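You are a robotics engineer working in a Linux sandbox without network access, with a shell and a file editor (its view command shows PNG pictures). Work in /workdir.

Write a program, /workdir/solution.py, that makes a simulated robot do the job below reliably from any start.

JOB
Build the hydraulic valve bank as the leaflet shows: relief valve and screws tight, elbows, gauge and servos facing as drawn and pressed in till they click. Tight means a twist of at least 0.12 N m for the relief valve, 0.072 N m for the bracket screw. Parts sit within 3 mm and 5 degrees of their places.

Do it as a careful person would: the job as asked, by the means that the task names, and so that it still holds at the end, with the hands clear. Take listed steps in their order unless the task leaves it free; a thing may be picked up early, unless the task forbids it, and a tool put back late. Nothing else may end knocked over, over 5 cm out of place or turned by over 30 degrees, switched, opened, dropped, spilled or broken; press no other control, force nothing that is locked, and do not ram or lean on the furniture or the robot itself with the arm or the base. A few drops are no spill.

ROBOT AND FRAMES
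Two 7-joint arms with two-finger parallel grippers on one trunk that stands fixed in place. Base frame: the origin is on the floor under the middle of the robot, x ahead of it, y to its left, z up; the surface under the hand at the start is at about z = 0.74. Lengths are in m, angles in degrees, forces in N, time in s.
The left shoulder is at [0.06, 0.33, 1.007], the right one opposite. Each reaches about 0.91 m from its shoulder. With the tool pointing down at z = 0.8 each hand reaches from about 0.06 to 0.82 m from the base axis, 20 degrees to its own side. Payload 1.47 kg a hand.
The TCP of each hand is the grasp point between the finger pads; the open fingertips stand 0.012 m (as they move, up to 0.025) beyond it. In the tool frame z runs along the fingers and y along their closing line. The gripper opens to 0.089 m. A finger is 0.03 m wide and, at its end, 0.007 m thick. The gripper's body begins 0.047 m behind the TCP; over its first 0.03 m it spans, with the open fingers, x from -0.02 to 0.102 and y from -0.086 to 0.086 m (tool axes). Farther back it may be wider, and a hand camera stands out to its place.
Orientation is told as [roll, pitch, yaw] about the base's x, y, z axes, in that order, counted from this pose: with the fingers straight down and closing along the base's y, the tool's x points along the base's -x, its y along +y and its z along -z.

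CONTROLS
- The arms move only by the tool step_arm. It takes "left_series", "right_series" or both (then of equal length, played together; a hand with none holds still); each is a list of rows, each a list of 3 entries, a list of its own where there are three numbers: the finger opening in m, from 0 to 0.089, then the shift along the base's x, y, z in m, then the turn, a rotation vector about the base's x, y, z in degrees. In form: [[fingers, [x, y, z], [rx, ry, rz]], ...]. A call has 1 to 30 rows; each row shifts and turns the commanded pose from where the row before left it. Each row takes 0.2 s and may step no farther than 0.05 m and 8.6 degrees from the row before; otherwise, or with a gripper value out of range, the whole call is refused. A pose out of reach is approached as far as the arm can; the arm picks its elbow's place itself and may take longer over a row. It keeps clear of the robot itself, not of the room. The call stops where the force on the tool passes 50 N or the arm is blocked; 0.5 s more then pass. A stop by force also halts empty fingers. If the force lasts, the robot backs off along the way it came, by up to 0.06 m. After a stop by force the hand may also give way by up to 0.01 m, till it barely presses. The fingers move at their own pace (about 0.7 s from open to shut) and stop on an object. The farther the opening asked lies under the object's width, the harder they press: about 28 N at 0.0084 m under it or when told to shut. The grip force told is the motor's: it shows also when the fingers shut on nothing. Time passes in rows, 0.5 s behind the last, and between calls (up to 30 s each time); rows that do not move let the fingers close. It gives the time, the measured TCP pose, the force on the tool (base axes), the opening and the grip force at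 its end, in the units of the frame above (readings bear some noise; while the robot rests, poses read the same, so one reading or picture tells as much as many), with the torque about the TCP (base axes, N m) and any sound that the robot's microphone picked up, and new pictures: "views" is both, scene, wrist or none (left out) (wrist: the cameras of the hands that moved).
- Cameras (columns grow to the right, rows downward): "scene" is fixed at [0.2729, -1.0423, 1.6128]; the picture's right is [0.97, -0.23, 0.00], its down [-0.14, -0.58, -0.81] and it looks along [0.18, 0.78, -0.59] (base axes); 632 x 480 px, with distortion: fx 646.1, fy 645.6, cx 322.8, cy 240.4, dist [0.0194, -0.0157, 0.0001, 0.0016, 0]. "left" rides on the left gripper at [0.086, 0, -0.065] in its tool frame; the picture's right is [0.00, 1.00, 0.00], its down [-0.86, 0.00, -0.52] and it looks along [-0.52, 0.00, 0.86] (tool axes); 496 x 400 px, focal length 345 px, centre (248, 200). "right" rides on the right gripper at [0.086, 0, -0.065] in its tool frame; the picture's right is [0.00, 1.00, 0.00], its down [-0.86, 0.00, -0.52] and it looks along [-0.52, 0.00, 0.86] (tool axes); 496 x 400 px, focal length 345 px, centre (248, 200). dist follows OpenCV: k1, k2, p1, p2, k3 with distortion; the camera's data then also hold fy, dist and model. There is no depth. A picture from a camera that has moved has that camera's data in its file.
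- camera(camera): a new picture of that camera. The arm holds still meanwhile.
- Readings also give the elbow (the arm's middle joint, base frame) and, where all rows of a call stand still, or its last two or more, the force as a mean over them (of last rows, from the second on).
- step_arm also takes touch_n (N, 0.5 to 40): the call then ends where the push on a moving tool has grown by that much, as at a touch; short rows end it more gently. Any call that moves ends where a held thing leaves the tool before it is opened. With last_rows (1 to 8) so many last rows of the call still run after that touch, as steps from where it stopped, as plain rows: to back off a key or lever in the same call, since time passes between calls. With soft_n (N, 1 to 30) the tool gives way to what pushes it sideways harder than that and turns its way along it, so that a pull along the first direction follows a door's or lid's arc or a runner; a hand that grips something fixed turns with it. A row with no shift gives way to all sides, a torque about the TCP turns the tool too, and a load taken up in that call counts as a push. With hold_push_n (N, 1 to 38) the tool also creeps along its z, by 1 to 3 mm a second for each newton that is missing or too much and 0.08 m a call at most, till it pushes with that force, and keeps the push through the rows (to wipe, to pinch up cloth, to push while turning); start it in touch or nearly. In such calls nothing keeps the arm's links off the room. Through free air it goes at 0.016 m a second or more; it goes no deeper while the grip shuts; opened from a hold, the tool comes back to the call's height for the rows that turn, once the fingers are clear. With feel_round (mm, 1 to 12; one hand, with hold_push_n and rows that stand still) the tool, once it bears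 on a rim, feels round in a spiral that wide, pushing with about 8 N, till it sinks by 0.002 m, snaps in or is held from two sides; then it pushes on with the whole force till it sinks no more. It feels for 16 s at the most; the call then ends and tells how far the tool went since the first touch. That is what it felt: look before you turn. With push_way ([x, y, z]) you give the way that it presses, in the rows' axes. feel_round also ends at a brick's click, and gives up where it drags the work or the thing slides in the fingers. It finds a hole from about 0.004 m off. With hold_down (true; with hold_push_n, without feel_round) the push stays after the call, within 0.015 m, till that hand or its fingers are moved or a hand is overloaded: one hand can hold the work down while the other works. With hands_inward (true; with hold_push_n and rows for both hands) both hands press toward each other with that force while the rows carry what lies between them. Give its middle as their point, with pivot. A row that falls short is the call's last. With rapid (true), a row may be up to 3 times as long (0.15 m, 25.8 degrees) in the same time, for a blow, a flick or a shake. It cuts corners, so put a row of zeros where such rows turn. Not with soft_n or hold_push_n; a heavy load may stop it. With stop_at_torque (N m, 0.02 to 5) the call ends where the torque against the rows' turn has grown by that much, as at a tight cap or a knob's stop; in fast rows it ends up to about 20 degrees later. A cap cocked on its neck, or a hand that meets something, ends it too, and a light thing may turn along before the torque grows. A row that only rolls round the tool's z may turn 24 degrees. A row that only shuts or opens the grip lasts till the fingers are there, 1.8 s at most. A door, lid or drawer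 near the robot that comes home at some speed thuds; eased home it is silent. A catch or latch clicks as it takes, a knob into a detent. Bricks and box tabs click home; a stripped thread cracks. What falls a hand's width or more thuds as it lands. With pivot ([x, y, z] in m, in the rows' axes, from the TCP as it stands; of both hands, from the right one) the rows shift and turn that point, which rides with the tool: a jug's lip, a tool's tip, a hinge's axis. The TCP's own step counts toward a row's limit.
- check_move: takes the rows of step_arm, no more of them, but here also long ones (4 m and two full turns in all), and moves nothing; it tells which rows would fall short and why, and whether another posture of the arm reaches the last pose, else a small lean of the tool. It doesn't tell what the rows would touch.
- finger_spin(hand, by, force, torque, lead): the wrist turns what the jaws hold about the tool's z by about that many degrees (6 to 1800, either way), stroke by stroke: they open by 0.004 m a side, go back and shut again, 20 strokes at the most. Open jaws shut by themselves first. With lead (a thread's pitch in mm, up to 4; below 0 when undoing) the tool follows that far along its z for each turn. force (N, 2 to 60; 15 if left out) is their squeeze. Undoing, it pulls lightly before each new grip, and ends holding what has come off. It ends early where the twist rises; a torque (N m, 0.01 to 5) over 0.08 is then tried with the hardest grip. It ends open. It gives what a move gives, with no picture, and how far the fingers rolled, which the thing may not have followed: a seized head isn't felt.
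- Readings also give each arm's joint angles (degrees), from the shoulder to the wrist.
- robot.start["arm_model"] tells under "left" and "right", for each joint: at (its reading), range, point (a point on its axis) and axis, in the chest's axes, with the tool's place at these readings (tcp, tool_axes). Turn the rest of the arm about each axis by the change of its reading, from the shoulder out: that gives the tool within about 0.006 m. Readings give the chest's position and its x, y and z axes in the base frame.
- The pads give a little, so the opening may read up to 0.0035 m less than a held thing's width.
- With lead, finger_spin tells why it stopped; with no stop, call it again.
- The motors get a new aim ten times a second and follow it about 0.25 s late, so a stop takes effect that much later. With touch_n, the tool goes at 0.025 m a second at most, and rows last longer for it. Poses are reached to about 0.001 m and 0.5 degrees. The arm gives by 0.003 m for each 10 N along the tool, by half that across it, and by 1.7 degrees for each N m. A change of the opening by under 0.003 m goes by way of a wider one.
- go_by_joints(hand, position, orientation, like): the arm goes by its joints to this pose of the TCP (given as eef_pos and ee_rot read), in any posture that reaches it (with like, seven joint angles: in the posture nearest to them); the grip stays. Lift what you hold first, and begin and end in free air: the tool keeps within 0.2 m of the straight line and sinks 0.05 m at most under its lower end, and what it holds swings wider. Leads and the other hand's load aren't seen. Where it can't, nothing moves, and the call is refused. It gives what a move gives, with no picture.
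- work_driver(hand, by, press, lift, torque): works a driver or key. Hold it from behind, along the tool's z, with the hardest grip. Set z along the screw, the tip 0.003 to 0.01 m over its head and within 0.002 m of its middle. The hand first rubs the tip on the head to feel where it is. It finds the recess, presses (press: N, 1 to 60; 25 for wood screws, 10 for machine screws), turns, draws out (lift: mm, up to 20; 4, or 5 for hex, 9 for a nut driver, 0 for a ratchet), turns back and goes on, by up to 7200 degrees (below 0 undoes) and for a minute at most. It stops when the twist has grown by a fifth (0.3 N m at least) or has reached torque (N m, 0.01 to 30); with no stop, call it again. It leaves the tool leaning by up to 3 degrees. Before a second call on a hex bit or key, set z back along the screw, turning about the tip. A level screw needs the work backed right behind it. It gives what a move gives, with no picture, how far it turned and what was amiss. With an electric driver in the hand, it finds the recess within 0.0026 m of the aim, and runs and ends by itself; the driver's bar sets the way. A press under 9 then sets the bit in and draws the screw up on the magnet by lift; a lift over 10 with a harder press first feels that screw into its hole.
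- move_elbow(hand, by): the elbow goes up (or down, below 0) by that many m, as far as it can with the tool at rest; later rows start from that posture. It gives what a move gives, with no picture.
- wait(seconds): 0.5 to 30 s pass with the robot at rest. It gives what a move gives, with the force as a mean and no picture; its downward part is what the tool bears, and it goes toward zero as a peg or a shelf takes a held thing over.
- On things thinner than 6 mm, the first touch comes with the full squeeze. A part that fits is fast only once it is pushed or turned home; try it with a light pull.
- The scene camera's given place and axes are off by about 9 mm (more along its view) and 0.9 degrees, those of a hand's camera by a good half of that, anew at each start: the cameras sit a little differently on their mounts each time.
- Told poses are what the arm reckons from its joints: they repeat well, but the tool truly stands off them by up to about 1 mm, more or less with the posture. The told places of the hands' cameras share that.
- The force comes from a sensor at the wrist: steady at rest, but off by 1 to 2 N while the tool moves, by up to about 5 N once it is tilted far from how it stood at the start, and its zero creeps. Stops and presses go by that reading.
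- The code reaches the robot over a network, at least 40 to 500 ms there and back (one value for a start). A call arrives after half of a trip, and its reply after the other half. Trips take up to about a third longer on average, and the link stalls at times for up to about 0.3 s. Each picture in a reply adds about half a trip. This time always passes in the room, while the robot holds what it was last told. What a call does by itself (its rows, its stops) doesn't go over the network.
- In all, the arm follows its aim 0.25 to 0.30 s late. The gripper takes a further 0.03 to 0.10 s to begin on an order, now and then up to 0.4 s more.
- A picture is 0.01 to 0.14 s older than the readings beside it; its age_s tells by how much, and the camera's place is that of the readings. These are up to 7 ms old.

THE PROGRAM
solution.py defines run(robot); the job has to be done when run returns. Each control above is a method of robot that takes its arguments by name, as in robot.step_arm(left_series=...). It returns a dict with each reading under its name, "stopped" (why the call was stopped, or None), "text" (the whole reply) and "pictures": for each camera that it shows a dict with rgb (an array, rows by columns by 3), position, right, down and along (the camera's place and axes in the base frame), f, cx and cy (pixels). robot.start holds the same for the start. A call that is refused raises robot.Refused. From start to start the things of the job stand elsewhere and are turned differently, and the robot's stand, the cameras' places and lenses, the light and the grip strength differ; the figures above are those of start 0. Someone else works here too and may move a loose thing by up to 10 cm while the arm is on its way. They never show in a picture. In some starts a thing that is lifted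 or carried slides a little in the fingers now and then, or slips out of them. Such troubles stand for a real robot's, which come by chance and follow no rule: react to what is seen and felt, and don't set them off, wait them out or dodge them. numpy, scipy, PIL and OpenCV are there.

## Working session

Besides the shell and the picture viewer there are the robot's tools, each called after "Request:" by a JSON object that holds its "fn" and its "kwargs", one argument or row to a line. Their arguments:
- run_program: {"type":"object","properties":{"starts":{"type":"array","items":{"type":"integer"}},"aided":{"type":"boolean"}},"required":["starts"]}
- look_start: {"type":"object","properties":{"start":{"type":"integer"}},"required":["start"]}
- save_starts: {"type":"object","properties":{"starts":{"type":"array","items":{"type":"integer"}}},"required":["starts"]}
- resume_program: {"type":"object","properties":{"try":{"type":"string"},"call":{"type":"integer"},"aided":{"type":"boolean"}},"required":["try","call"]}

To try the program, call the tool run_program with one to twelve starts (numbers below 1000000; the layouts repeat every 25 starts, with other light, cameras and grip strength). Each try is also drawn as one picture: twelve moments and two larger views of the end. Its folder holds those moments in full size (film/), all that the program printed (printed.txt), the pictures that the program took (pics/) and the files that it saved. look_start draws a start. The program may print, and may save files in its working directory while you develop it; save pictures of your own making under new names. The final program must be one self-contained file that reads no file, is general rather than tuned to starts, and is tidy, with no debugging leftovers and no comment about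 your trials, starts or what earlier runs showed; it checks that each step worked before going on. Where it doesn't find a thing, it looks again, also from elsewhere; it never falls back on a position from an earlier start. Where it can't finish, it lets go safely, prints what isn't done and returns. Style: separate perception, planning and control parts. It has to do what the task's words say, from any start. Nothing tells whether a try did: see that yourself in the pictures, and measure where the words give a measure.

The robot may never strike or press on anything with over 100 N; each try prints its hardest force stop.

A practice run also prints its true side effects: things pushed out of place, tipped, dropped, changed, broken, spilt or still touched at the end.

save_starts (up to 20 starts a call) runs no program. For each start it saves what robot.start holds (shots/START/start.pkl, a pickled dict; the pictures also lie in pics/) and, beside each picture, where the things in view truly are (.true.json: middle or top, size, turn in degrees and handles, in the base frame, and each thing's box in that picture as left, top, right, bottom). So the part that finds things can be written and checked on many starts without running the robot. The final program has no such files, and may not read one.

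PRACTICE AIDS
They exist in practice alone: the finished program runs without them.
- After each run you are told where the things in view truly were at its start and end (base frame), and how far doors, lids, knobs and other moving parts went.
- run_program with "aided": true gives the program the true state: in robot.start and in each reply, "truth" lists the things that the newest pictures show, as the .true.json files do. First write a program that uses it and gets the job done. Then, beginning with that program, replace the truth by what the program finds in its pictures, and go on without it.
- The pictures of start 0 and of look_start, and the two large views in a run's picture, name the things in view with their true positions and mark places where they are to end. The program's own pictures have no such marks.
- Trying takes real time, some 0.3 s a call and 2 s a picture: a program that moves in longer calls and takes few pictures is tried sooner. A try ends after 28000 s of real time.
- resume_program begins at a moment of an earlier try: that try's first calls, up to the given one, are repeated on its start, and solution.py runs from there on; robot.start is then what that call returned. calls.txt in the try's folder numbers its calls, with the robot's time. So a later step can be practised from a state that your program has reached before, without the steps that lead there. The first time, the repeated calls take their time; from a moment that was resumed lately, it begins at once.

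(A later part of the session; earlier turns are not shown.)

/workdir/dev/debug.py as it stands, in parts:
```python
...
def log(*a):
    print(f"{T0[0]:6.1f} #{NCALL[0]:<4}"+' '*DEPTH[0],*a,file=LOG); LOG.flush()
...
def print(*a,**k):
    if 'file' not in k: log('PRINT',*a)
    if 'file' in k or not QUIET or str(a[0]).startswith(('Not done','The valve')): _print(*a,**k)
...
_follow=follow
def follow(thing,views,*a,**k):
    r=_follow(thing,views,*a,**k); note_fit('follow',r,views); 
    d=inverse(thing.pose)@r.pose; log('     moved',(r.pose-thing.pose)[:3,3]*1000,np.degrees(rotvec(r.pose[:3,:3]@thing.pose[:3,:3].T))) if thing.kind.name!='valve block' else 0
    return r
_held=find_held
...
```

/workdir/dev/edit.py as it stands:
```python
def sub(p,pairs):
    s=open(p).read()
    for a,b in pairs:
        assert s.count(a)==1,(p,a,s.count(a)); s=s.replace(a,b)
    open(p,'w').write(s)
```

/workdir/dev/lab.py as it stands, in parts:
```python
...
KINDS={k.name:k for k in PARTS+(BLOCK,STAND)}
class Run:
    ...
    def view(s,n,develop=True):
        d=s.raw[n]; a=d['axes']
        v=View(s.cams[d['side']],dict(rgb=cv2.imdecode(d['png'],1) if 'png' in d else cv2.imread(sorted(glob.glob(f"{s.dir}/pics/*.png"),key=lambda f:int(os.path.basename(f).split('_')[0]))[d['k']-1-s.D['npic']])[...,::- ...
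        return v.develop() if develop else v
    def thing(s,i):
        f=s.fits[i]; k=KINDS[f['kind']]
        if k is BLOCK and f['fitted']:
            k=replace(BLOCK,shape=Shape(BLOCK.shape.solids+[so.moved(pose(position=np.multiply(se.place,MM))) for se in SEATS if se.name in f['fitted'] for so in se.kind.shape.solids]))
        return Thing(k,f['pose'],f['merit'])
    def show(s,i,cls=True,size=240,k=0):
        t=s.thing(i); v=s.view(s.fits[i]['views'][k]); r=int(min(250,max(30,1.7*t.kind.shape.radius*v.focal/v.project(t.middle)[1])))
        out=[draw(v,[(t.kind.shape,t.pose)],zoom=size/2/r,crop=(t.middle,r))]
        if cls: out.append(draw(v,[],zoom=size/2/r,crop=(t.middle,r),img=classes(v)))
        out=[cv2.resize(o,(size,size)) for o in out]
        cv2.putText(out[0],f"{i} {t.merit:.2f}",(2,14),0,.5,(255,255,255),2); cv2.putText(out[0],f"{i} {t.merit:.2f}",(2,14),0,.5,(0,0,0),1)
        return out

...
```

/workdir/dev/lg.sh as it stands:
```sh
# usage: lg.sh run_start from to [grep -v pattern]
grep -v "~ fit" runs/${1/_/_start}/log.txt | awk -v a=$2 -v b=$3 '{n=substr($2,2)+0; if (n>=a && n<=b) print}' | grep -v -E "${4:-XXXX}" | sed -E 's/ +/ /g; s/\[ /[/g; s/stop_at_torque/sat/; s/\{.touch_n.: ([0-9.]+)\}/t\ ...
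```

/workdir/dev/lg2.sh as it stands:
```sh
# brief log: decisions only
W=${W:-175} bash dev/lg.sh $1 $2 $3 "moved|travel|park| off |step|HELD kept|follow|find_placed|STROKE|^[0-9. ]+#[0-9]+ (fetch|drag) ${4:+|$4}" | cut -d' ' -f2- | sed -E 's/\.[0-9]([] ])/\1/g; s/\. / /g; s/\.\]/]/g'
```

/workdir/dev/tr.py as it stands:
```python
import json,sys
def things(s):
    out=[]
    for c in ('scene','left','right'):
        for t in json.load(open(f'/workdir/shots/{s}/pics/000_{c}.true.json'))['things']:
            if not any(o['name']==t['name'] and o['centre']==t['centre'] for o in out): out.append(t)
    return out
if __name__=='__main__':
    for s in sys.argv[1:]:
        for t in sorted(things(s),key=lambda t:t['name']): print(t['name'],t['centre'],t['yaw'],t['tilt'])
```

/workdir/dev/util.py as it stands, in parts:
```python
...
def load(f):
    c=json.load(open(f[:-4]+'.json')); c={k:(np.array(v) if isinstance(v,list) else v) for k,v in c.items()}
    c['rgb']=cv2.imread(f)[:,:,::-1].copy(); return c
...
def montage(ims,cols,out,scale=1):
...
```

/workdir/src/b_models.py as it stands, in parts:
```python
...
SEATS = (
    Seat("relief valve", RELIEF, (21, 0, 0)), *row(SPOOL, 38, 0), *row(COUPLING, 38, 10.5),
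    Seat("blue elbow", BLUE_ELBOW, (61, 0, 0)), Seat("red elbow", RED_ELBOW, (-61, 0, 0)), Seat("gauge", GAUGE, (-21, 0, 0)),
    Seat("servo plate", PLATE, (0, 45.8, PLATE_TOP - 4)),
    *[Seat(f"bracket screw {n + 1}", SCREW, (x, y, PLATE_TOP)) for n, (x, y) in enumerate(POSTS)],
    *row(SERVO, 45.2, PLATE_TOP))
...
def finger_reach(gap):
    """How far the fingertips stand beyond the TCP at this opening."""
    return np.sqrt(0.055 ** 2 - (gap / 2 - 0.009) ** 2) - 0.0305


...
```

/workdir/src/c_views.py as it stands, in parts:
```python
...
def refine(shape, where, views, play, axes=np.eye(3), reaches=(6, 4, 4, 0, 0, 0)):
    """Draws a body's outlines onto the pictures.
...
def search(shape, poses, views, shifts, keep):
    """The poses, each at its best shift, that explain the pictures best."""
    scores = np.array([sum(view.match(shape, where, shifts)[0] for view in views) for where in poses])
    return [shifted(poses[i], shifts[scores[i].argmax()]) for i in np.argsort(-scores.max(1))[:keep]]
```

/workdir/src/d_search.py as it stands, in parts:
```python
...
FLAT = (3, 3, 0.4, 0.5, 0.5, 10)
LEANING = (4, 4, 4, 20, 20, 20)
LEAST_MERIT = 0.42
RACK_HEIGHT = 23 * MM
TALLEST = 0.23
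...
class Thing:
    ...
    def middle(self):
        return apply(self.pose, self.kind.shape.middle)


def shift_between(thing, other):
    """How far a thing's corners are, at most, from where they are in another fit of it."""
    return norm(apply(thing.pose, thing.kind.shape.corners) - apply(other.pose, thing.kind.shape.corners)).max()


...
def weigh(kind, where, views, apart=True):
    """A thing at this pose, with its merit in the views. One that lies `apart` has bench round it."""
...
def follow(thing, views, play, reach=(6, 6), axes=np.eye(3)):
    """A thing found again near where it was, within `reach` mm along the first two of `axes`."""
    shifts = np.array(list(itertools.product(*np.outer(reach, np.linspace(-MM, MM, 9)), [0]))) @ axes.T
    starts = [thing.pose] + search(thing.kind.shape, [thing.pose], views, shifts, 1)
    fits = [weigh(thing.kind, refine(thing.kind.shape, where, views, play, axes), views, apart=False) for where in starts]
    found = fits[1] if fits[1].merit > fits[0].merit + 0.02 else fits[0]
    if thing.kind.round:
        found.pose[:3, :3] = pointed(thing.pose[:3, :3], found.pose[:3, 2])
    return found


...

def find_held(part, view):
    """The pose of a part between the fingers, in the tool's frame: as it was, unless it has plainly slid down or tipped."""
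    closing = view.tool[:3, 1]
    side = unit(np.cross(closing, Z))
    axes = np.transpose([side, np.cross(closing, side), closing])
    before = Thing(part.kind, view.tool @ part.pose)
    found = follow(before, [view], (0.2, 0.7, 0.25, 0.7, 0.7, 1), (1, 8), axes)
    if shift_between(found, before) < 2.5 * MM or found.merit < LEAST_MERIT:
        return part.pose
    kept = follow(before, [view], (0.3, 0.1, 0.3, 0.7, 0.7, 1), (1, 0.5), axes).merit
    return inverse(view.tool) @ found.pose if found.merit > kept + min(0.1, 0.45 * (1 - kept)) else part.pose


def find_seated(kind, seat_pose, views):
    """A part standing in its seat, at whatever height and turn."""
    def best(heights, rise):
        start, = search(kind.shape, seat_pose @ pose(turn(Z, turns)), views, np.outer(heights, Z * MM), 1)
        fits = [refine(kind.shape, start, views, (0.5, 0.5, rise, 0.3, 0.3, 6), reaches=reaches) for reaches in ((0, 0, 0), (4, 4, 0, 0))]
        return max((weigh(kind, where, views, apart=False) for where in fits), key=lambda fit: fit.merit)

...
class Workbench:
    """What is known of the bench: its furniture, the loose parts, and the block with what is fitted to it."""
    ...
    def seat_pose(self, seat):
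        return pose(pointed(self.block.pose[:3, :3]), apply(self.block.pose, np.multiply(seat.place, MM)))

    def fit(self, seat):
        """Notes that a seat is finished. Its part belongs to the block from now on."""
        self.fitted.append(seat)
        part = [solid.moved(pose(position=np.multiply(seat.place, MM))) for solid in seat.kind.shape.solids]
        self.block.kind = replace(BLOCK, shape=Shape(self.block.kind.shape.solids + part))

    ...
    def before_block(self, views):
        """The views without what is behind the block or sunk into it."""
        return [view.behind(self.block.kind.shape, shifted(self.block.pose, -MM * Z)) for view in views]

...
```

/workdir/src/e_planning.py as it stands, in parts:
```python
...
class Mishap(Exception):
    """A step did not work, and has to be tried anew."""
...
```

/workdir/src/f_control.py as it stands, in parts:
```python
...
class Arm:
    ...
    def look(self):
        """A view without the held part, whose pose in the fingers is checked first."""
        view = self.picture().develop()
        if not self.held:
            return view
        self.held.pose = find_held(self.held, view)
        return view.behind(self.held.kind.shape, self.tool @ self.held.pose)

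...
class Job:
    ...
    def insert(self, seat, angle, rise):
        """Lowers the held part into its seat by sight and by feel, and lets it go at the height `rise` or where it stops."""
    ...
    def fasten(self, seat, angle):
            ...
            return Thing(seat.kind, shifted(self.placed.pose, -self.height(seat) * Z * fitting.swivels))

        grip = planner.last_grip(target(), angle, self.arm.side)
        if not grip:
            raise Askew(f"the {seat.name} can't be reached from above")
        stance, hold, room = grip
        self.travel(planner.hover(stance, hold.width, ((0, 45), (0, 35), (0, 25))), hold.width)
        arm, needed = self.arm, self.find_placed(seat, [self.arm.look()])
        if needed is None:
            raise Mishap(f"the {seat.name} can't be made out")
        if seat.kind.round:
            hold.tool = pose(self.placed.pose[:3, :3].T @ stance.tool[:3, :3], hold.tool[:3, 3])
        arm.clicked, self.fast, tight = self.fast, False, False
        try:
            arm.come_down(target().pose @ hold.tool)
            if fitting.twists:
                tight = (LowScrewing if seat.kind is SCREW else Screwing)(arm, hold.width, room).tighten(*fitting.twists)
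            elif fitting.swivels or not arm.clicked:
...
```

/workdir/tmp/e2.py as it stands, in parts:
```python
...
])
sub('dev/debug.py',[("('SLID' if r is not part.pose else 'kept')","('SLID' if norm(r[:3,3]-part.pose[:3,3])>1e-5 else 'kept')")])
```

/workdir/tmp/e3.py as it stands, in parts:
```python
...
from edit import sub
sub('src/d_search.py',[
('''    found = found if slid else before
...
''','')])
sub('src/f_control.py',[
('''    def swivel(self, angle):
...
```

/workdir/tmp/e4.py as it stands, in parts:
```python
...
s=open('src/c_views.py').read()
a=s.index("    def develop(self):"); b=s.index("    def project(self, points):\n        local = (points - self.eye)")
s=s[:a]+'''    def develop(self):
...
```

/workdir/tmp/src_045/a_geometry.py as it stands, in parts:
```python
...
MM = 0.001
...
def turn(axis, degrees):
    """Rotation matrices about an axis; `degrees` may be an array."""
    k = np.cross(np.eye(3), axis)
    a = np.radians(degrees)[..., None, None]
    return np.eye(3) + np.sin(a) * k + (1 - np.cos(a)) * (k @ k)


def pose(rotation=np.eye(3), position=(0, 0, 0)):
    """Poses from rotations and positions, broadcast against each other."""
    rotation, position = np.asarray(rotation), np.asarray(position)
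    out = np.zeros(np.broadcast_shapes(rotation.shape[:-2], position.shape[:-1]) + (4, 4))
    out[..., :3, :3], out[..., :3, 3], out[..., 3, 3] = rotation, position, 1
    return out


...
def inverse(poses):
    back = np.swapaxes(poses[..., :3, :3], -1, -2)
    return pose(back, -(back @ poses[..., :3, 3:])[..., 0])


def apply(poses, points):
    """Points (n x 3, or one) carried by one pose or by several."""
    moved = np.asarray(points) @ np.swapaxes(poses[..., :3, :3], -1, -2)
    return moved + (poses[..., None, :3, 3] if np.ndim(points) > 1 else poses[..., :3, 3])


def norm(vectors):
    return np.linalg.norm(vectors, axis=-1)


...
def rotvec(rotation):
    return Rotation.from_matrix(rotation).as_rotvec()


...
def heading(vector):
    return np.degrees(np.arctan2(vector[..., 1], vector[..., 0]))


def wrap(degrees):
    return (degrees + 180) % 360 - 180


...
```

```bash
cd /workdir && cat > tmp/held3.py <<'EOF'
exec(open('dev/lab.py').read())
O=pickle.load(open('tmp/held0.pkl','rb'))+pickle.load(open('tmp/held1.pkl','rb'))
runs={}; ims=[]
def tipped(part, view):
    pads = pose(position=(finger_reach(view.gap) - 5 * MM) * Z)
    pads[0,3]=np.clip(part.middle[0],-12*MM,12*MM)
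    poses = view.tool @ pads @ pose(turn(Y, np.arange(-100, 101, 10))) @ inverse(pads) @ part.pose
    shifts = np.array(list(itertools.product(np.linspace(-8, 8, 9), [0], np.linspace(-8, 8, 9)))) * MM @ view.tool[:3, :3].T
    fits=[weigh(part.kind, refine(part.kind.shape, start, [view], (2, 0.3, 2, 0.7, 8, 0.7), view.tool[:3, :3]), [view], apart=False) for start in search(part.kind.shape, poses, [view], shifts, 3)]
    return max(fits,key=lambda f:f.merit)
cnt=0
for o in O:
    if not (o['merit']<0.52): continue
    if o['kind']=='coupling':
        cnt+=1
        if cnt%20: continue
    R=runs.setdefault(o['run'],Run(o['run'])); v=R.view(o['n']); k=KINDS[o['kind']]
    t0=time.time(); t=tipped(Thing(k,inverse(v.tool)@o['before']),v)
    e=o['e']+(t.middle-apply(o['before'],k.shape.middle))*1000
    print(o['run'],o['n'],o['kind'][:9],'true',o['e'].round(1),f"m {o['merit']:.2f} -> {t.merit:.2f}",e.round(1),'turn',round(np.degrees(norm(rotvec(t.pose[:3,:3]@o['before'][:3,:3].T)))),f"{time.time()-t0:.1f}s")
EOF
python tmp/held3.py | sed -E 's/ +/ /g'
```

```text
045_start18 73 relief va true [-0.4 0.1 -0.1] m 0.52 -> 0.50 [1.8 4. 0.8] turn 10 0.0s
045_start18 321 blue elbo true [-0.6 1.3 -0.3] m 0.42 -> 0.40 [4.7 4.6 3.4] turn 30 0.1s
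045_start18 372 blue elbo true [-0.4 0.4 -2.5] m 0.52 -> 0.57 [-0.7 -6.9 -1.9] turn 16 0.1s
045_start18 463 red elbow true [ 5. -5.7 1.1] m 0.45 -> 0.51 [ 9. -7.4 -5.1] turn 4 0.0s
045_start21 280 coupling true [1. 0.5 0.9] m 0.35 -> 0.36 [ 1.1 -2. -6.8] turn 16 0.0s
045_start33 383 blue elbo true [-0.6 0.1 -1.7] m 0.51 -> 0.51 [-3.1 -1.2 -1.5] turn 6 0.1s
045_start33 385 blue elbo true [-0.5 0.1 -1. ] m 0.50 -> 0.60 [ 7.7 5.5 -2. ] turn 105 0.0s
045_start44 276 coupling true [ 1.1 0.8 -0. ] m 0.44 -> 0.47 [-4.7 -0.8 -7.6] turn 11 0.0s
046_start50 455 blue elbo true [-1.6 0.3 0.4] m 0.51 -> 0.52 [-2. -0.5 -0.7] turn 8 0.1s
046_start56 262 coupling true [-0. -0.5 0.2] m 0.44 -> 0.51 [ 0.1 -1.6 -6. ] turn 51 0.0s
046_start65 534 gauge true [-2.6 3.5 -0.3] m 0.30 -> 0.61 [-1.2 0.8 0.4] turn 2 0.0s
046_start73 472 gauge true [ 0.2 -0. -0.1] m 0.45 -> 0.64 [ 5.2 0.2 20.2] turn 70 0.1s
048_start75 239 coupling true [ 0.2 -0.4 -1.4] m 0.46 -> 0.51 [ 1. -6. -9.] turn 6 0.0s
048_start80 279 coupling true [-1.1 0.7 -0.8] m 0.38 -> 0.42 [-1.2 -1.6 -4.6] turn 19 0.0s
048_start83 359 blue elbo true [-0.3 -0.8 -0.8] m 0.50 -> 0.49 [ 0.4 -0.9 -1. ] turn 8 0.0s
048_start83 361 blue elbo true [-0.6 0. -0.4] m 0.50 -> 0.62 [ 8.8 5.5 -1.8] turn 113 0.0s
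048_start83 363 blue elbo true [-0.9 -0.7 0. ] m 0.49 -> 0.54 [ 4.2 2.1 -2.2] turn 97 0.0s
048_start83 418 blue elbo true [-0.5 0.2 -0.6] m 0.50 -> 0.50 [-3.2 -1.3 -1.3] turn 27 0.0s
048_start83 420 blue elbo true [-1. -0.5 -0.5] m 0.50 -> 0.61 [12.1 6.8 -1.1] turn 117 0.0s
048_start83 422 blue elbo true [-0.3 0.3 -0.3] m 0.48 -> 0.62 [ 5.9 4. -2. ] turn 98 0.0s
048_start83 493 red elbow true [ 2. -14.7 -0. ] m 0.43 -> 0.83 [-1.7 -8.3 5.6] turn 5 0.0s
045_start20 281 coupling true [0.3 0.4 0.2] m 0.43 -> 0.46 [-0.8 -0.5 -4.2] turn 19 0.0s
045_start26 293 coupling true [-0.2 0.5 -1.3] m 0.38 -> 0.41 [-0.2 0.3 -3. ] turn 19 0.0s
045_start42 326 blue elbo true [ 0.1 -0.5 -1.8] m 0.49 -> 0.54 [ 6.3 -4.1 -3.4] turn 11 0.1s
045_start42 328 blue elbo true [-0.4 -0.1 -1.6] m 0.50 -> 0.55 [ 5.9 -3.7 -3. ] turn 13 0.1s
045_start42 411 red elbow true [ 0.6 -1. -0.9] m 0.50 -> 0.61 [ 1.5 -2.2 -7. ] turn 39 0.0s
045_start42 882 servo true [ 0. -0.5 -0.1] m 0.50 -> 0.51 [-0.5 -4. 10.1] turn 43 0.1s
046_start62 254 coupling true [-0.4 0. -1.9] m 0.28 -> 0.53 [-2.5 4.9 -8.6] turn 10 0.0s
046_start74 223 coupling true [ 0.5 0.7 -1. ] m 0.32 -> 0.30 [-0.6 0.7 -6.7] turn 20 0.0s
048_start82 301 coupling true [-0.1 0.1 -0.8] m 0.36 -> 0.38 [-0.3 -2.3 -9.5] turn 41 0.0s
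048_start82 960 servo true [ 0.3 3.3 11.3] m 0.32 -> 0.88 [-0.7 0.9 -0.8] turn 30 0.1s
048_start82 964 servo true [-0.7 10.2 -3.4] m 0.37 -> 0.88 [-1.8 -3.2 -1.4] turn 29 0.1s
048_start82 966 servo true [ 0.5 11. -4.1] m 0.35 -> 0.88 [-0.6 -1.4 -1.7] turn 30 0.1s
048_start82 968 servo true [ 0. 11.1 -4.2] m 0.47 -> 0.86 [-1. -1.3 -1.8] turn 30 0.1s
048_start82 1023 servo true [-0.4 11.5 -4.5] m 0.36 -> 0.89 [-1.4 -1.3 -2. ] turn 30 0.1s
048_start82 1025 servo true [ 0. 11. -4.4] m 0.39 -> 0.88 [-1.2 -2. -2. ] turn 31 0.1s
048_start82 1027 servo true [-0.5 11.1 -4.2] m 0.43 -> 0.85 [-1.5 -1.4 -1.6] turn 30 0.1s
048_start99 508 gauge true [-0.5 -0.5 -0.2] m 0.51 -> 0.74 [-3.4 0.3 0.5] turn 11 0.1s
```

```bash
cd /workdir && cat > tmp/e.py <<'EOF'
import sys; sys.path.insert(0,'dev')
from edit import sub
sub('src/d_search.py',[
('''def find_held(part, view):
    """The pose of a part between the fingers, in the tool's frame: as it was, unless it has plainly slid down or tipped."""
''','''def find_tipped(part, view):
    """The best fit of a held part that has tipped between the pads."""
    pads = pose(position=(np.clip(part.middle[0], -12 * MM, 12 * MM), 0, finger_reach(view.gap) - 5 * MM))
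    poses = view.tool @ pads @ pose(turn(Y, np.arange(-100, 101, 10))) @ inverse(pads) @ part.pose
    axes, across = view.tool[:3, :3], np.linspace(-8, 8, 9) * MM
    starts = search(part.kind.shape, poses, [view], np.array(list(itertools.product(across, [0], across))) @ axes.T, 3)
    fits = [refine(part.kind.shape, where, [view], (2, 0.3, 2, 0.7, 8, 0.7), axes) for where in starts]
    return max((weigh(part.kind, where, [view], apart=False) for where in fits), key=lambda fit: fit.merit)


def find_held(part, view):
    """The pose of a part between the fingers, in the tool's frame: as it was, unless it has plainly slid down or tipped."""
'''),
("""    if shift_between(found, before) < 2.5 * MM or found.merit < LEAST_MERIT:
        return part.pose
    kept = follow(before, [view], (0.3, 0.1, 0.3, 0.7, 0.7, 1), (1, 0.5), axes).merit
    return inverse(view.tool) @ found.pose if found.merit > kept + min(0.1, 0.45 * (1 - kept)) else part.pose
""","""    if found.merit < 0.52:
        found, needed = find_tipped(part, view), 0.8
    else:
        kept = follow(before, [view], (0.3, 0.1, 0.3, 0.7, 0.7, 1), (1, 0.5), axes).merit
        needed = kept + min(0.1, 0.45 * (1 - kept))
    return inverse(view.tool) @ found.pose if found.merit > needed and shift_between(found, before) > 2.5 * MM else part.pose
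""")])
sub('src/f_control.py',[
("""        self.held.pose = find_held(self.held, view)
""","""        before, self.held.pose = self.held.pose, find_held(self.held, view)
        if norm(rotvec(self.held.pose[:3, :3] @ before[:3, :3].T)) > np.radians(6):
            raise Mishap("the part has tipped in the fingers")
""")])
sub('dev/debug.py',[("""def follow(thing,views,*a,**k):
    r=_follow(thing,views,*a,**k); note_fit""","""def follow(thing,views,*a,**k):
    r=_follow(thing,views,*a,**k)
    if len(a)>1 and a[1]==(1,0.5): return r
    note_fit""")])
EOF
python tmp/e.py; grep -n "note_fit('follow'" dev/debug.py; for s in 99:55:75 99:375:410 77:440:470 80:315:335 78:328:345; do IFS=: read a b c <<< "$s"; echo == $a; W=150 bash dev/lg.sh 048_$a $b $c "travel|park|moved| off |valve block|HELD|squaring|step t6" | cut -d' ' -f2- | sed -E 's/ +/ /g' | head -24; done
```

```text
76:    note_fit('follow',r,views); 
== 99
61.9 #57 fill relief valve
61.9 #57 fetch relief valve m0.80 [609.7 -407. 747.6] yaw4.5 up[0 0 100] e[0.7 -0. -0.4] tyaw-59.0 tilt0 relief valve
61.9 #57 = grasp (right [609.8 -407. 779.6] tilt0 q[-8 31 0 108 0 41 18], hold w22 slant0 [-0. -0. 32.]) [3s]
95.7 #62 ~ follow 20 (v62) relief valve m0.86 [609.3 -408.2 747.6] yaw4.5 up[0 0 100] e[0.3 -1.2 -0.4] tyaw-59.0 tilt0
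98.9 #63 . step t6 [609.7 -408.5 795.9] f [-0.2 0.1 0.6] tz0.0 gap29.6 g0.0 j7 17.4 
101.3 #64 . step t4 [609.6 -408.1 779.8] f [0. -0.1 0.1] tz-0.01 gap29.6 g0.0 j7 17.6 
105.3 #67 PRINT relief valve: the fingers did not shut squarely on the part
105.3 #67 examine relief valve m0.80 [609.3 -408.2 747.6] yaw4.5 up[0 0 100] e[0.3 -1.2 -0.4] tyaw-59.0 tilt0
111.6 #72 = search (relief valve m0.84 [620.3 -475.7 759.2] yaw-173.9 up[0 0 -100] e[-0.7 0.3 -0.8] tyaw79.0 tilt180) 
111.6 #72 examine relief valve m0.84 [620.3 -475.7 759.2] yaw-173.9 up[0 0 -100] e[-0.7 0.3 -0.8] tyaw79.0 tilt180
== 99
616.8 #375 . step t4 [588.9 -98.4 800.1] f [0.3 0.3 -1. ] tz-0.04 gap20.7 g27.5 j7 -120.9 
618.5 #376 . step t3 [589.1 -98.7 796. ] f [0.1 0.3 -0.3] tz-0.02 gap20.7 g27.5 j7 -120.6 stopped in row 5: TOUCH
620.9 #378 check blue elbow
620.9 #379 ~ seated 113 (v379) blue elbow m0.72 [610.6 -100. 762.4] yaw2.2 up[0 0 100] e[2.8 -0.5 -5.6] tyaw2.0 tilt17
620.9 #379 = find_placed -102.3 
620.9 #379 fasten blue elbow -102.3
620.9 #379 = last_grip (left [610.6 -100. 795.4] tilt0 q[36 59 4 55 -4 66 132], hold w12 slant0 [0. 0. 35.4], -102.3) 
628.5 #382 ~ seated 115 (v382) blue elbow m0.39 [610.9 -99.3 761.2] yaw-170.4 up[0 0 100] e[2.2 9.1 -6.8] tyaw2.0 tilt17
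628.5 #382 = find_placed 70.21 
635.8 #383 . step t6 [611.4 -99.4 810.6] f [0.3 -0.2 -0.6] tz-0.01 gap18.9 g0.0 j7 -31.2 
637.5 #384 . step t4 [610. -101. 807.8] f [0.1 -0.6 0.9] tz0.0 gap19.2 g0.0 j7 -31.0 stopped in row 6: TOUCH
639.0 #385 PRINT blue elbow: the fingers met something on their way down
639.0 #385 check blue elbow
639.0 #386 ~ seated 117 (v386) blue elbow m0.49 [608.7 -99.9 766.2] yaw-8.9 up[0 0 100] e[0. -0.4 -1.8] tyaw2.0 tilt17
639.0 #386 = find_placed -91.39 
639.0 #386 fasten blue elbow -91.39
639.0 #386 = last_grip (left [608.7 -99.9 795.9] tilt0 q[36 59 4 56 -4 65 121], hold w12 slant0 [0. 0. 35.4], -91.39) 
643.6 #388 ~ seated 119 (v388) blue elbow m0.39 [609.4 -99.5 761. ] yaw-176.9 up[0 0 100] e[1.1 9.1 -7. ] tyaw2.0 tilt17
643.6 #388 = find_placed 76.51 
650.6 #389 . step t6 [608.9 -99.6 811.7] f [0.5 -0.2 -0.5] tz-0.01 gap18.9 g0.0 j7 -38.8 
652.3 #390 . step t4 [608.9 -100.4 806.8] f [0.3 0.3 0.4] tz-0.01 gap18.9 g0.2 j7 -37.8 stopped in row 6: TOUCH
653.8 #391 PRINT blue elbow: the fingers met something on their way down
653.8 #391 check blue elbow
653.8 #392 ~ seated 121 (v392) blue elbow m0.58 [608.4 -99.4 765.3] yaw-5.3 up[0 0 100] e[-1. 0. -1.7] tyaw2.0 tilt13
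== 77
762.6 #442 = search (gauge m0.89 [407.2 -383.3 749.3] yaw115.5 up[1 0 100] e[0.3 0.7 0.4] tyaw116.0 tilt0) 
762.6 #442 fetch gauge m0.89 [407.2 -383.3 749.3] yaw115.5 up[1 0 100] e[0.3 0.7 0.4] tyaw116.0 tilt0 gauge
762.6 #442 = grasp (right [404.2 -385.1 784.7] tilt20 q[-3 10 -1 138 -12 51 -21], hold w28 slant20 [15.4 -0. 32. ]) [15s]
772.2 #445 ~ follow 135 (v445) gauge m0.62 [397.8 -386.7 749.4] yaw115.5 up[0 0 100] e[-9.1 -2.7 0.4] tyaw116.0 tilt0
775.8 #446 . step t6 [394.2 -387.7 800.8] f [-0.3 0.2 -0.1] tz0.01 gap34.5 g0.0 j7 -21.1 
778.3 #447 . step t4 [395.9 -388.8 784.5] f [-0.3 0.2 -0.2] tz0.02 gap34.5 g0.0 j7 -20.1 
779.1 #448 . step t4 [394.4 -388.5 784.6] f [-0.3 0.4 -0.1] tz0.02 gap34.5 g0.1 j7 -19.2 
783.1 #451 PRINT gauge: the fingers did not shut squarely on the part
783.1 #451 examine gauge m0.89 [397.8 -386.7 749.4] yaw115.5 up[0 0 100] e[-9.1 -2.7 0.4] tyaw116.0 tilt0
791.6 #458 = search (gauge m0.84 [438.6 -353.1 747.4] yaw-145.2 up[-74 -37 57] e[0.6 -0.2 0.3] tyaw-145.0 tilt55) [4s]
791.6 #458 examine gauge m0.84 [438.6 -353.1 747.4] yaw-145.2 up[-74 -37 57] e[0.6 -0.2 0.3] tyaw-145.0 tilt55
797.2 #462 = search (gauge m0.77 [438.3 -353.1 747. ] yaw-144.5 up[-73 -37 57] e[0.4 -0.2 -0.2] tyaw-145.0 tilt55) [3s]
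797.2 #462 fetch gauge m0.77 [438.3 -353.1 747. ] yaw-144.5 up[-73 -37 57] e[0.4 -0.2 -0.2] tyaw-145.0 tilt55 gauge
797.2 #462 = grasp (right [428.5 -377.7 773.5] tilt24 q[-23 8 -3 161 -56 -16 116], hold w28 slant50 [-23. -0. 29.6]) [7s]
797.2 #462 PRINT gauge: there is no room over the place
797.2 #462 examine gauge m0.77 [438.3 -353.1 747. ] yaw-144.5 up[-73 -37 57] e[0.4 -0.2 -0.2] tyaw-145.0 tilt55
804.0 #466 = search (gauge m0.73 [438.3 -352.2 748. ] yaw-146.6 up[-74 -40 54] e[0.5 0.7 0.7] tyaw-145.0 tilt55) [5s]
804.0 #466 fetch gauge m0.73 [438.3 -352.2 748. ] yaw-146.6 up[-74 -40 54] e[0.5 0.7 0.7] tyaw-145.0 tilt55 gauge
804.0 #466 = grasp (right [430.5 -372.1 777.5] tilt15 q[-9 2 0 157 -42 11 126], hold w28 slant65 [-24.8 -0. 26.8]) [40s]
804.0 #466 = dragging (left [433.4 -358.1 794.1] tilt20 q[56 68 7 45 6 50 55], [-0. 0. 0.]) [10s]
804.0 #466 drag gauge m0.73 [438.3 -352.2 748. ] yaw-146.6 up[-74 -40 54] e[0.5 0.7 0.7] tyaw-145.0 tilt55 left [433.4 -358.1 794.1] tilt20 q[56 68 7
== 80
497.2 #315 examine blue elbow m0.73 [522.9 -218.2 745.1] yaw122.0 up[100 0 0] e[16.4 -30.7 -0.9] tyaw74.0 tilt90
509.3 #325 = search (blue elbow m0.78 [506.2 -191.2 745.3] yaw161.2 up[100 0 0] e[-1.2 -0.8 -0.7] tyaw73.0 tilt90) 
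509.3 #325 fetch blue elbow m0.78 [506.2 -191.2 745.3] yaw161.2 up[100 0 0] e[-1.2 -0.8 -0.7] tyaw73.0 tilt90 blue elbow
509.3 #325 = grasp None 
509.3 #325 = grasp None 
509.3 #325 PRINT blue elbow: there is no way to take hold of the blue elbow
509.3 #325 look_for blue elbow
509.3 #325 survey
== 78
533.7 #328 ~ seated 104 (v328) blue elbow m0.84 [518. -78.9 761.2] yaw1.7 up[0 0 100] e[1.1 -0.5 -1.8] tyaw-1.0 tilt0
533.7 #328 = find_placed -93.08 
533.7 #328 fasten blue elbow -93.08
533.7 #328 = last_grip (right [518. -78.9 796.3] tilt0 q[29 24 0 116 0 40 -63], hold w12 slant0 [0. -0. 35.4], -93.08) 
537.5 #331 ~ seated 106 (v331) blue elbow m0.74 [516.7 -79.4 761.5] yaw-178.7 up[0 0 100] e[-0.4 8.2 -1.5] tyaw-1.0 tilt0
537.5 #331 = find_placed 87.3 
545.0 #332 . step t6 [514.6 -78.9 815.2] f [-0.1 -0.1 0.8] tz0.01 gap18.9 g0.1 j7 -175.3 
547.9 #333 . step t4 [514.4 -78.7 814.7] f [0.3 0.3 1.1] tz0.0 gap18.9 g0.1 j7 -175.1 
549.0 #334 . step t4 [514.4 -78.7 814.7] f [0.1 0.2 1. ] tz0.01 gap18.9 g0.0 j7 -175.1 
553.8 #337 PRINT blue elbow: the fingers did not shut squarely on the part
553.8 #337 check blue elbow
553.8 #338 ~ seated 108 (v338) blue elbow m0.84 [517.1 -77.7 761.1] yaw-1.0 up[0 0 100] e[-0. 0.7 -1.9] tyaw-1.0 tilt0
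553.8 #338 = find_placed -90.43 
553.8 #338 fasten blue elbow -90.43
553.8 #338 = last_grip (right [517.1 -77.7 796.1] tilt0 q[29 24 0 116 0 40 -60], hold w12 slant0 [0. -0. 35.4], -90.43) 
562.4 #343 ~ seated 110 (v343) blue elbow m0.78 [517.1 -78.4 762.9] yaw-2.1 up[0 0 100] e[-0.1 0. -0.1] tyaw-1.0 tilt0
562.4 #343 = find_placed -89.41 
564.8 #344 . step t6 [517.4 -78. 812.4] f [-0.3 0.1 0.9] tz0.01 gap18.9 g0.1 j7 -58.2 
567.1 #345 . step t4 [517.7 -79.3 796.7] f [-0.1 -0.2 0.5] tz0.01 gap18.9 g0.1 j7 -58.2 
```

```bash
cd /workdir && cat > tmp/t2.py <<'EOF'
exec(open('dev/lab.py').read())
ims=[]
for name,fits in (('048_start78',(104,106)),('048_start99',(113,115)),('048_start77',(135,))):
    R=Run(name)
    for i in fits: ims+=R.show(i,True,300)
ims+=[cv2.resize(R.view(445,False).rgb,(300,300))]*2
montage(ims,4,'tmp/a.png')
EOF
python tmp/t2.py
```

```text
(no output)
```

View /workdir/tmp/a.png

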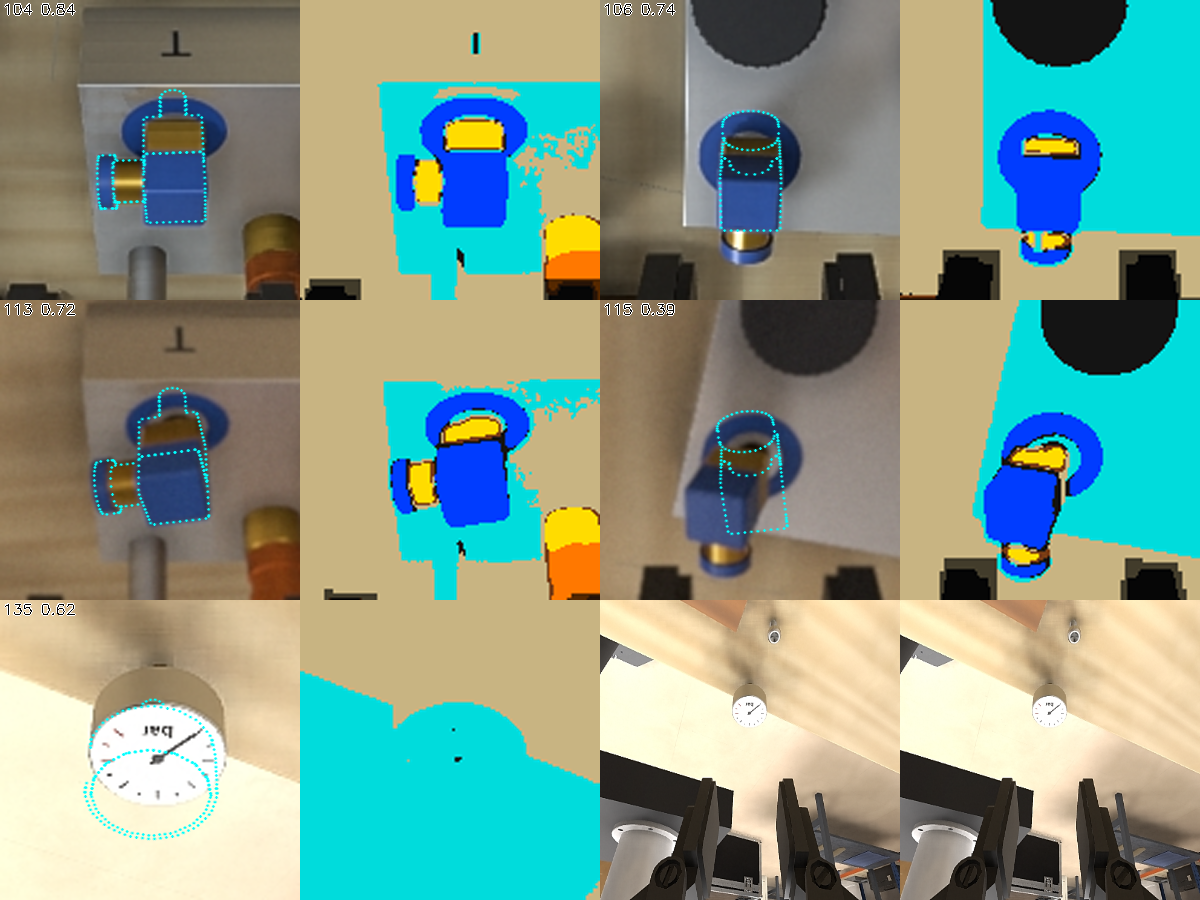

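```bash
cd /workdir && cat > tmp/fol.py <<'EOF'
exec(open('dev/lab.py').read())
import re
NAMES={'servo plate':'servo plate','servo':'valve servo','red elbow':'red elbow','blue elbow':'blue elbow','gauge':'pressure gauge','relief valve':'relief valve','spool':'valve spool','coupling':'shaft coupling','bracket screw':'bracket screw'}
out=[]
runs=sorted(glob.glob('runs/04[68]_start*'))[int(sys.argv[1])::2]
for d in runs:
    name=os.path.basename(d); R=Run(name); L=open(d+'/log.txt').read().split('\n')
    for i,l in enumerate(L):
        m=re.search(r'follow (\d+) \(v(\d+)\)',l)
        if not m or 'valve block' in l or 'HELD' in L[i+2] or 'moved' not in L[i+1]: continue
        mv=re.findall(r'\[([^]]*)\]',L[i+1])
        t=R.thing(int(m[1])); sh,rv=[np.array(x.split(),float) for x in mv]
        before=pose(Rotation.from_rotvec(np.radians(rv)).as_matrix().T@t.pose[:3,:3],t.pose[:3,3]-sh*MM)
        tr=[x for x in R.raw[int(m[2])]['truth'] or [] if x['name']==NAMES[t.kind.name]]
        if not tr: continue
        c=apply(before,t.kind.shape.middle); x=min(tr,key=lambda x:norm(c-x['centre']))
        if norm(c-x['centre'])>0.015: continue
        v=[R.view(int(m[2]))]; k=t.kind
        shifts = np.array(list(itertools.product(*np.outer((6,6), np.linspace(-MM, MM, 9)), [0])))
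        fits=[weigh(k,w,v,apart=False) for w in (refine(k.shape,before,v,FLAT,reaches=(0,0,0)),refine(k.shape,before,v,FLAT),refine(k.shape,search(k.shape,[before],v,shifts,1)[0],v,FLAT))]
        out.append(dict(run=name,n=int(m[2]),kind=k.name,e0=(c-x['centre'])*1000,m=[f.merit for f in fits],e=[(f.middle-x['centre'])*1000 for f in fits]))
pickle.dump(out,open(f'tmp/fol{sys.argv[1]}.pkl','wb'))
EOF
python tmp/fol.py 0 & python tmp/fol.py 1; wait; cat > tmp/fol2.py <<'EOF'
import pickle,numpy as np
np.set_printoptions(precision=2,suppress=True)
O=pickle.load(open('tmp/fol0.pkl','rb'))+pickle.load(open('tmp/fol1.pkl','rb'))
n=lambda e:np.linalg.norm(e[:2])
for name,b in (('old',(-9,0,-.02)),('new',(0,0,-.02)),('new-',(-.03,0,-.02)),('new+',(.03,0,-.02))):
    z=np.array([n(o['e'][np.argmax(np.add(o['m'],b))]) for o in O]); print(name,len(z),z.mean().round(3),np.percentile(z,[50,90,97,99,100]))
for o in O:
    if max(n(o['e'][i]) for i in (np.argmax(np.add(o['m'],b)) for b in ((-9,0,-.02),(0,0,-.02))))>2.3: print(o['run'],o['n'],o['kind'],n(o['e0']).round(1),np.array(o['m']),np.array([n(e) for e in o['e']]))
EOF
python tmp/fol2.py
```

```text
old 380 0.994 [0.86 1.84 2.36 2.76 9.  ]
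new 380 0.957 [0.85 1.77 2.26 2.59 3.23]
new- 380 0.967 [0.86 1.77 2.26 2.63 3.23]
new+ 380 0.934 [0.82 1.66 2.23 2.55 3.23]
046_start50 292 coupling 0.5 [0.89 0.89 0.89] [2.39 2.63 2.64]
046_start65 529 gauge 0.6 [0.7  0.43 0.43] [0.77 3.9  3.9 ]
046_start73 510 servo plate 1.2 [0.61 0.98 0.98] [0.9  2.54 2.55]
046_start73 1010 servo 1.1 [0.81 0.81 0.81] [2.56 2.58 2.58]
048_start75 299 blue elbow 0.8 [0.78 0.82 0.82] [2.13 2.45 2.51]
048_start77 445 gauge 0.7 [0.83 0.61 0.64] [1.88 9.57 9.  ]
048_start80 242 coupling 1.9 [0.38 0.9  0.89] [2.75 2.34 2.36]
048_start80 269 coupling 2.7 [0.4  0.89 0.89] [3.35 2.51 2.53]
048_start80 409 blue elbow 0.4 [0.53 0.76 0.76] [1.46 3.23 3.3 ]
048_start80 1151 servo 1.1 [0.85 0.86 0.86] [2.62 2.63 2.64]
046_start54 478 red elbow 1.8 [0.82 0.83 0.85] [2.62 3.02 3.22]
046_start54 973 servo 0.8 [0.85 0.84 0.84] [2.48 2.63 2.64]
046_start62 935 servo 1.2 [0.94 0.94 0.94] [2.36 2.36 2.37]
```

```bash
cd /workdir && cat > tmp/e.py <<'EOF'
import sys; sys.path.insert(0,'dev')
from edit import sub
sub('src/d_search.py',[
("""    starts = [thing.pose] + search(thing.kind.shape, [thing.pose], views, shifts, 1)
    fits = [weigh(thing.kind, refine(thing.kind.shape, where, views, play, axes), views, apart=False) for where in starts]
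    found = fits[1] if fits[1].merit > fits[0].merit + 0.02 else fits[0]
""","""    starts = [thing.pose] + search(thing.kind.shape, [thing.pose], views, shifts, 1)
    poses = [refine(thing.kind.shape, thing.pose, views, play, axes, BY_EDGES)]
    poses += [refine(thing.kind.shape, where, views, play, axes) for where in starts]
    fits = [weigh(thing.kind, where, views, apart=False) for where in poses]
    found = max(fits, key=lambda fit: fit.merit - 0.02 * (fit is fits[-1]))
"""),
("""        start, = search(kind.shape, seat_pose @ pose(turn(Z, turns)), views, np.outer(heights, Z * MM), 1)
        fits = [refine(kind.shape, start, views, (0.5, 0.5, rise, 0.3, 0.3, 6), reaches=reaches) for reaches in ((0, 0, 0), (4, 4, 0, 0))]
""","""        starts = search(kind.shape, seat_pose @ pose(turn(Z, turns)), views, np.outer(heights, Z * MM), len(turns))
        opposed = [where for where in starts if where[:3, 0] @ starts[0][:3, 0] < -0.8]  # a ring on the block can pass for a spout
        fits = [refine(kind.shape, start, views, (0.5, 0.5, rise, 0.3, 0.3, 6), reaches=reaches)
                for start in starts[:1] + opposed[:1] for reaches in (BY_EDGES, (4, 4, 0, 0))]
"""),
("LEAST_MERIT = 0.42\n","BY_EDGES = (0, 0, 0)\nLEAST_MERIT = 0.42\n")])
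sub('src/f_control.py',[("""        if needed is None:
            raise Mishap(f"the {seat.name} can't be made out")""","""        if needed is None or (abs(wrap(needed - angle)) > 30 and not seat.kind.round):
            raise Mishap(f"the {seat.name} can't be made out")""")])
EOF
python tmp/e.py; cat > tmp/seat.py <<'EOF'
exec(open('dev/lab.py').read())
NAMES={'servo plate':'servo plate','servo':'valve servo','red elbow':'red elbow','blue elbow':'blue elbow'}
runs=sorted(glob.glob('runs/04[68]_start*'))[int(sys.argv[1])::2]
N=0
for d in runs:
    name=os.path.basename(d); R=Run(name)
    for i,f in enumerate(R.fits):
        if f['tag']!='seated' or f['kind'] not in ('red elbow','blue elbow','servo plate'): continue
        blk=R.thing(i-1); assert blk.kind.name=='valve block'
        b=Workbench(); b.block=blk; seat=[s for s in SEATS if s.name==f['kind']][0]
        views=b.before_block([R.view(n) for n in f['views']])
        tr=[x for x in views[-1].truth or [] if x['name']==NAMES[f['kind']]]
        t=find_seated(seat.kind,b.seat_pose(seat),views); N+=1
        if not tr: continue
        e0,e1=(wrap(heading(p[:3,0])-tr[0]['yaw']) for p in (f['pose'],t.pose))
        if max(abs(e0),abs(e1))>4: print(name,f['views'],f['kind'],f"old {e0:.0f} m{f['merit']:.2f} new {e1:.0f} m{t.merit:.2f} tilt{tr[0]['tilt']}")
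print(N)
EOF
python tmp/seat.py 0 & python tmp/seat.py 1; wait
```

```text
65
048_start78 [331] blue elbow old -178 m0.74 new -1 m0.78 tilt0
048_start99 [382] blue elbow old -172 m0.39 new -172 m0.39 tilt17
048_start99 [386] blue elbow old -11 m0.49 new -11 m0.49 tilt17
048_start99 [388] blue elbow old -179 m0.39 new -11 m0.56 tilt17
048_start99 [392] blue elbow old -7 m0.58 new -7 m0.58 tilt13
048_start99 [394] blue elbow old 168 m0.50 new -9 m0.58 tilt12
048_start99 [401] blue elbow old -112 m0.50 new -112 m0.50 tilt12
75
```

```bash
cd /workdir && bash dev/lg2.sh 048_99 340 440 "seated|squaring" | sed -E 's/ +/ /g; s/q\[[^]]*\]//' | cut -c1-130; echo; bash dev/lg2.sh 048_80 285 460 "seated|squaring|~ fit" | sed -E 's/ +/ /g; s/q\[[^]]*\]//' | cut -c1-130
```

```text
564 #343 examine blue elbow m0.00 [557 -31 745] yaw150 up[-100 0 0] e[9 104 -45] tyaw-16 tilt90
570 #348 = search (blue elbow m0.78 [557 -31 745] yaw-145 up[-100 0 0] e[0 -0 -0] tyaw-127 tilt90) [5s]
570 #348 fetch blue elbow m0.78 [557 -31 745] yaw-145 up[-100 0 0] e[0 -0 -0] tyaw-127 tilt90 blue elbow
570 #348 = grasp (left [535 -14 766 ] tilt65 , hold w21 slant25 [-7 4 34]) [29s]
598 #360 = seating (90, 0.005) 
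598 #360 insert blue elbow 90 0.005
620 #378 check blue elbow
620 #379 fasten blue elbow -102.3
620 #379 = last_grip (left [610 -100 795] tilt0 , hold w12 slant0 [0 0 35], -102.3) 
639 #385 PRINT blue elbow: the fingers met something on their way down
639 #385 check blue elbow
639 #386 fasten blue elbow -91.39
639 #386 = last_grip (left [608 -99 795] tilt0 , hold w12 slant0 [0 0 35], -91.39) 
653 #391 PRINT blue elbow: the fingers met something on their way down
653 #391 check blue elbow
653 #392 fasten blue elbow -95
653 #392 = last_grip (left [608 -99 796] tilt0 , hold w12 slant0 [-0 0 35], -95) 
669 #400 PRINT blue elbow: the fingers did not shut squarely on the part
669 #400 check blue elbow
669 #401 fasten blue elbow 10.5
669 #401 = last_grip (left [611 -99 795] tilt0 , hold w12 slant0 [-0 0 35], 10.5) 
698 #415 check blue elbow
698 #416 fill red elbow
698 #416 examine red elbow m0.70 [516 -218 745] yaw137 up[-100 0 0] e[1 0 -0] tyaw154 tilt90
705 #421 = search (red elbow m0.75 [515 -219 745] yaw73 up[-100 0 0] e[0 -0 -0] tyaw154 tilt90) 
705 #421 fetch red elbow m0.75 [515 -219 745] yaw73 up[-100 0 0] e[0 -0 -0] tyaw154 tilt90 red elbow
705 #421 = grasp None 
705 #421 = dragging (right [519 -206 775 ] tilt0 , [-0 0 0]) [6s]
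705 #421 drag red elbow m0.75 [515 -219 745] yaw73 up[-100 0 0] e[0 -0 -0] tyaw154 tilt90 right [519 -206 775 ] tilt0  [-0 0 0.
727 #429 examine red elbow m0.75 [506 -185 745] yaw73 up[-100 0 0] e[-8 33 -0] tyaw154 tilt90
733 #434 = search (red elbow m0.81 [509 -193 745] yaw158 up[-100 0 0] e[-0 -0 -0] tyaw149 tilt90) [5s]
733 #434 fetch red elbow m0.81 [509 -193 745] yaw158 up[-100 0 0] e[-0 -0 -0] tyaw149 tilt90 red elbow
733 #434 = grasp (right [512 -196 766] tilt0 , hold w21 slant90 [-1 4 21]) [43s]

449 #292 check coupling 3
449 #293 fill blue elbow
449 #293 examine blue elbow m0.61 [507 -184 754] yaw67 up[-17 98 13] e[0 -3 4] tyaw60 tilt90
457 #298 = search (blue elbow m0.82 [504 -186 744] yaw88 up[100 0 0] e[-0 -0 -1] tyaw60 tilt90) [3s]
457 #298 fetch blue elbow m0.82 [504 -186 744] yaw88 up[100 0 0] e[-0 -0 -1] tyaw60 tilt90 blue elbow
457 #298 = grasp None 
457 #298 = dragging (left [515 -192 778] tilt35 , [0 -0 0]) 
457 #298 drag blue elbow m0.82 [504 -186 744] yaw88 up[100 0 0] e[-0 -0 -1] tyaw60 tilt90 left [515 -192 778] tilt35  [0 -0 
474 #304 examine blue elbow m0.82 [522 -216 744] yaw88 up[100 0 0] e[16 -30 -1] tyaw60 tilt90
481 #309 = search (blue elbow m0.73 [505 -187 745] yaw122 up[100 0 0] e[-1 -0 -0] tyaw74 tilt90) 
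481 #309 fetch blue elbow m0.73 [505 -187 745] yaw122 up[100 0 0] e[-1 -0 -0] tyaw74 tilt90 blue elbow
481 #309 = grasp None 
481 #309 = dragging (left [516 -193 779] tilt35 , [0 -0 0]) 
481 #309 drag blue elbow m0.73 [505 -187 745] yaw122 up[100 0 0] e[-1 -0 -0] tyaw74 tilt90 left [516 -193 779] tilt35  [0 -
497 #315 examine blue elbow m0.73 [522 -218 745] yaw122 up[100 0 0] e[16 -30 -0] tyaw74 tilt90
509 #325 = search (blue elbow m0.78 [506 -191 745] yaw161 up[100 0 0] e[-1 -0 -0] tyaw73 tilt90) 
509 #325 fetch blue elbow m0.78 [506 -191 745] yaw161 up[100 0 0] e[-1 -0 -0] tyaw73 tilt90 blue elbow
509 #325 = grasp None 
509 #325 = grasp None 
509 #325 PRINT blue elbow: there is no way to take hold of the blue elbow
509 #325 look_for blue elbow
509 #325 survey
568 #370 examine blue elbow m0.68 [509 -189 745] yaw-126 up[100 0 0] e[2 1 -0] tyaw73 tilt90
605 #375 = search (blue elbow m0.78 [507 -189 744] yaw138 up[100 0 0] e[-0 1 -1] tyaw73 tilt90) 
605 #375 fetch blue elbow m0.78 [507 -189 744] yaw138 up[100 0 0] e[-0 1 -1] tyaw73 tilt90 blue elbow
605 #375 = grasp None 
605 #375 = dragging (left [517 -195 779] tilt35 , [0 -0 0]) [3s]
605 #375 drag blue elbow m0.78 [507 -189 744] yaw138 up[100 0 0] e[-0 1 -1] tyaw73 tilt90 left [517 -195 779] tilt35  [0 -0 0
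626 #384 examine blue elbow m0.78 [524 -219 744] yaw138 up[100 0 0] e[17 -29 -1] tyaw73 tilt90
633 #389 = search (blue elbow m0.77 [507 -191 745] yaw3 up[100 0 0] e[-0 -0 -0] tyaw73 tilt90) 
633 #389 fetch blue elbow m0.77 [507 -191 745] yaw3 up[100 0 0] e[-0 -0 -0] tyaw73 tilt90 blue elbow
633 #389 = grasp None 
633 #389 = dragging (left [520 -203 778] tilt20 , [0 -0 0]) 
633 #389 drag blue elbow m0.77 [507 -191 745] yaw3 up[100 0 0] e[-0 -0 -0] tyaw73 tilt90 left [520 -203 778] tilt20  [0 -0 0.
654 #397 examine blue elbow m0.77 [532 -216 745] yaw3 up[100 0 0] e[23 -25 -0] tyaw73 tilt90
664 #405 = search (blue elbow m0.69 [510 -195 745] yaw161 up[100 0 0] e[-0 -0 -0] tyaw72 tilt90) 
664 #405 fetch blue elbow m0.69 [510 -195 745] yaw161 up[100 0 0] e[-0 -0 -0] tyaw72 tilt90 blue elbow
664 #405 = grasp None 
664 #405 = grasp (left [517 -198 775] tilt20 , hold w14 slant109 [17 1 25] ROUGH) [28s]
689 #415 = seating None 
689 #415 lay_down blue elbow
689 #415 = laying [493 -43 745] up[100 0 0] [19s]
710 #422 examine blue elbow m0.00 [493 -43 745] yaw-117 up[100 0 0] e[-28 151 -46] tyaw6 tilt91
717 #427 = search (blue elbow m0.81 [491 -40 744] yaw-105 up[100 0 0] e[-0 -0 -1] tyaw-131 tilt90) [5s]
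717 #427 fetch blue elbow m0.81 [491 -40 744] yaw-105 up[100 0 0] e[-0 -0 -1] tyaw-131 tilt90 blue elbow
717 #427 = grasp (left [480 -35 765] tilt0 , hold w21 slant90 [11 -4 21 ]) [55s]
750 #435 = seating None 
750 #435 lay_down blue elbow
750 #435 = laying [493 -43 745] up[100 0 0] [31s]
768 #440 examine blue elbow m0.00 [493 -43 745] yaw-60 up[100 0 0] e[2 -2 -45] tyaw-138 tilt90
781 #451 = search (blue elbow m0.80 [493 -41 745 ] yaw-151 up[100 0 0] e[-0 -0 -1 ] tyaw-143 tilt90) [22s]
781 #451 fetch blue elbow m0.80 [493 -41 745 ] yaw-151 up[100 0 0] e[-0 -0 -1 ] tyaw-143 tilt90 blue elbow
781 #451 = grasp (left [476 -21 767 ] tilt60 , hold w21 slant30 [-6 -4 33]) [34s]
```

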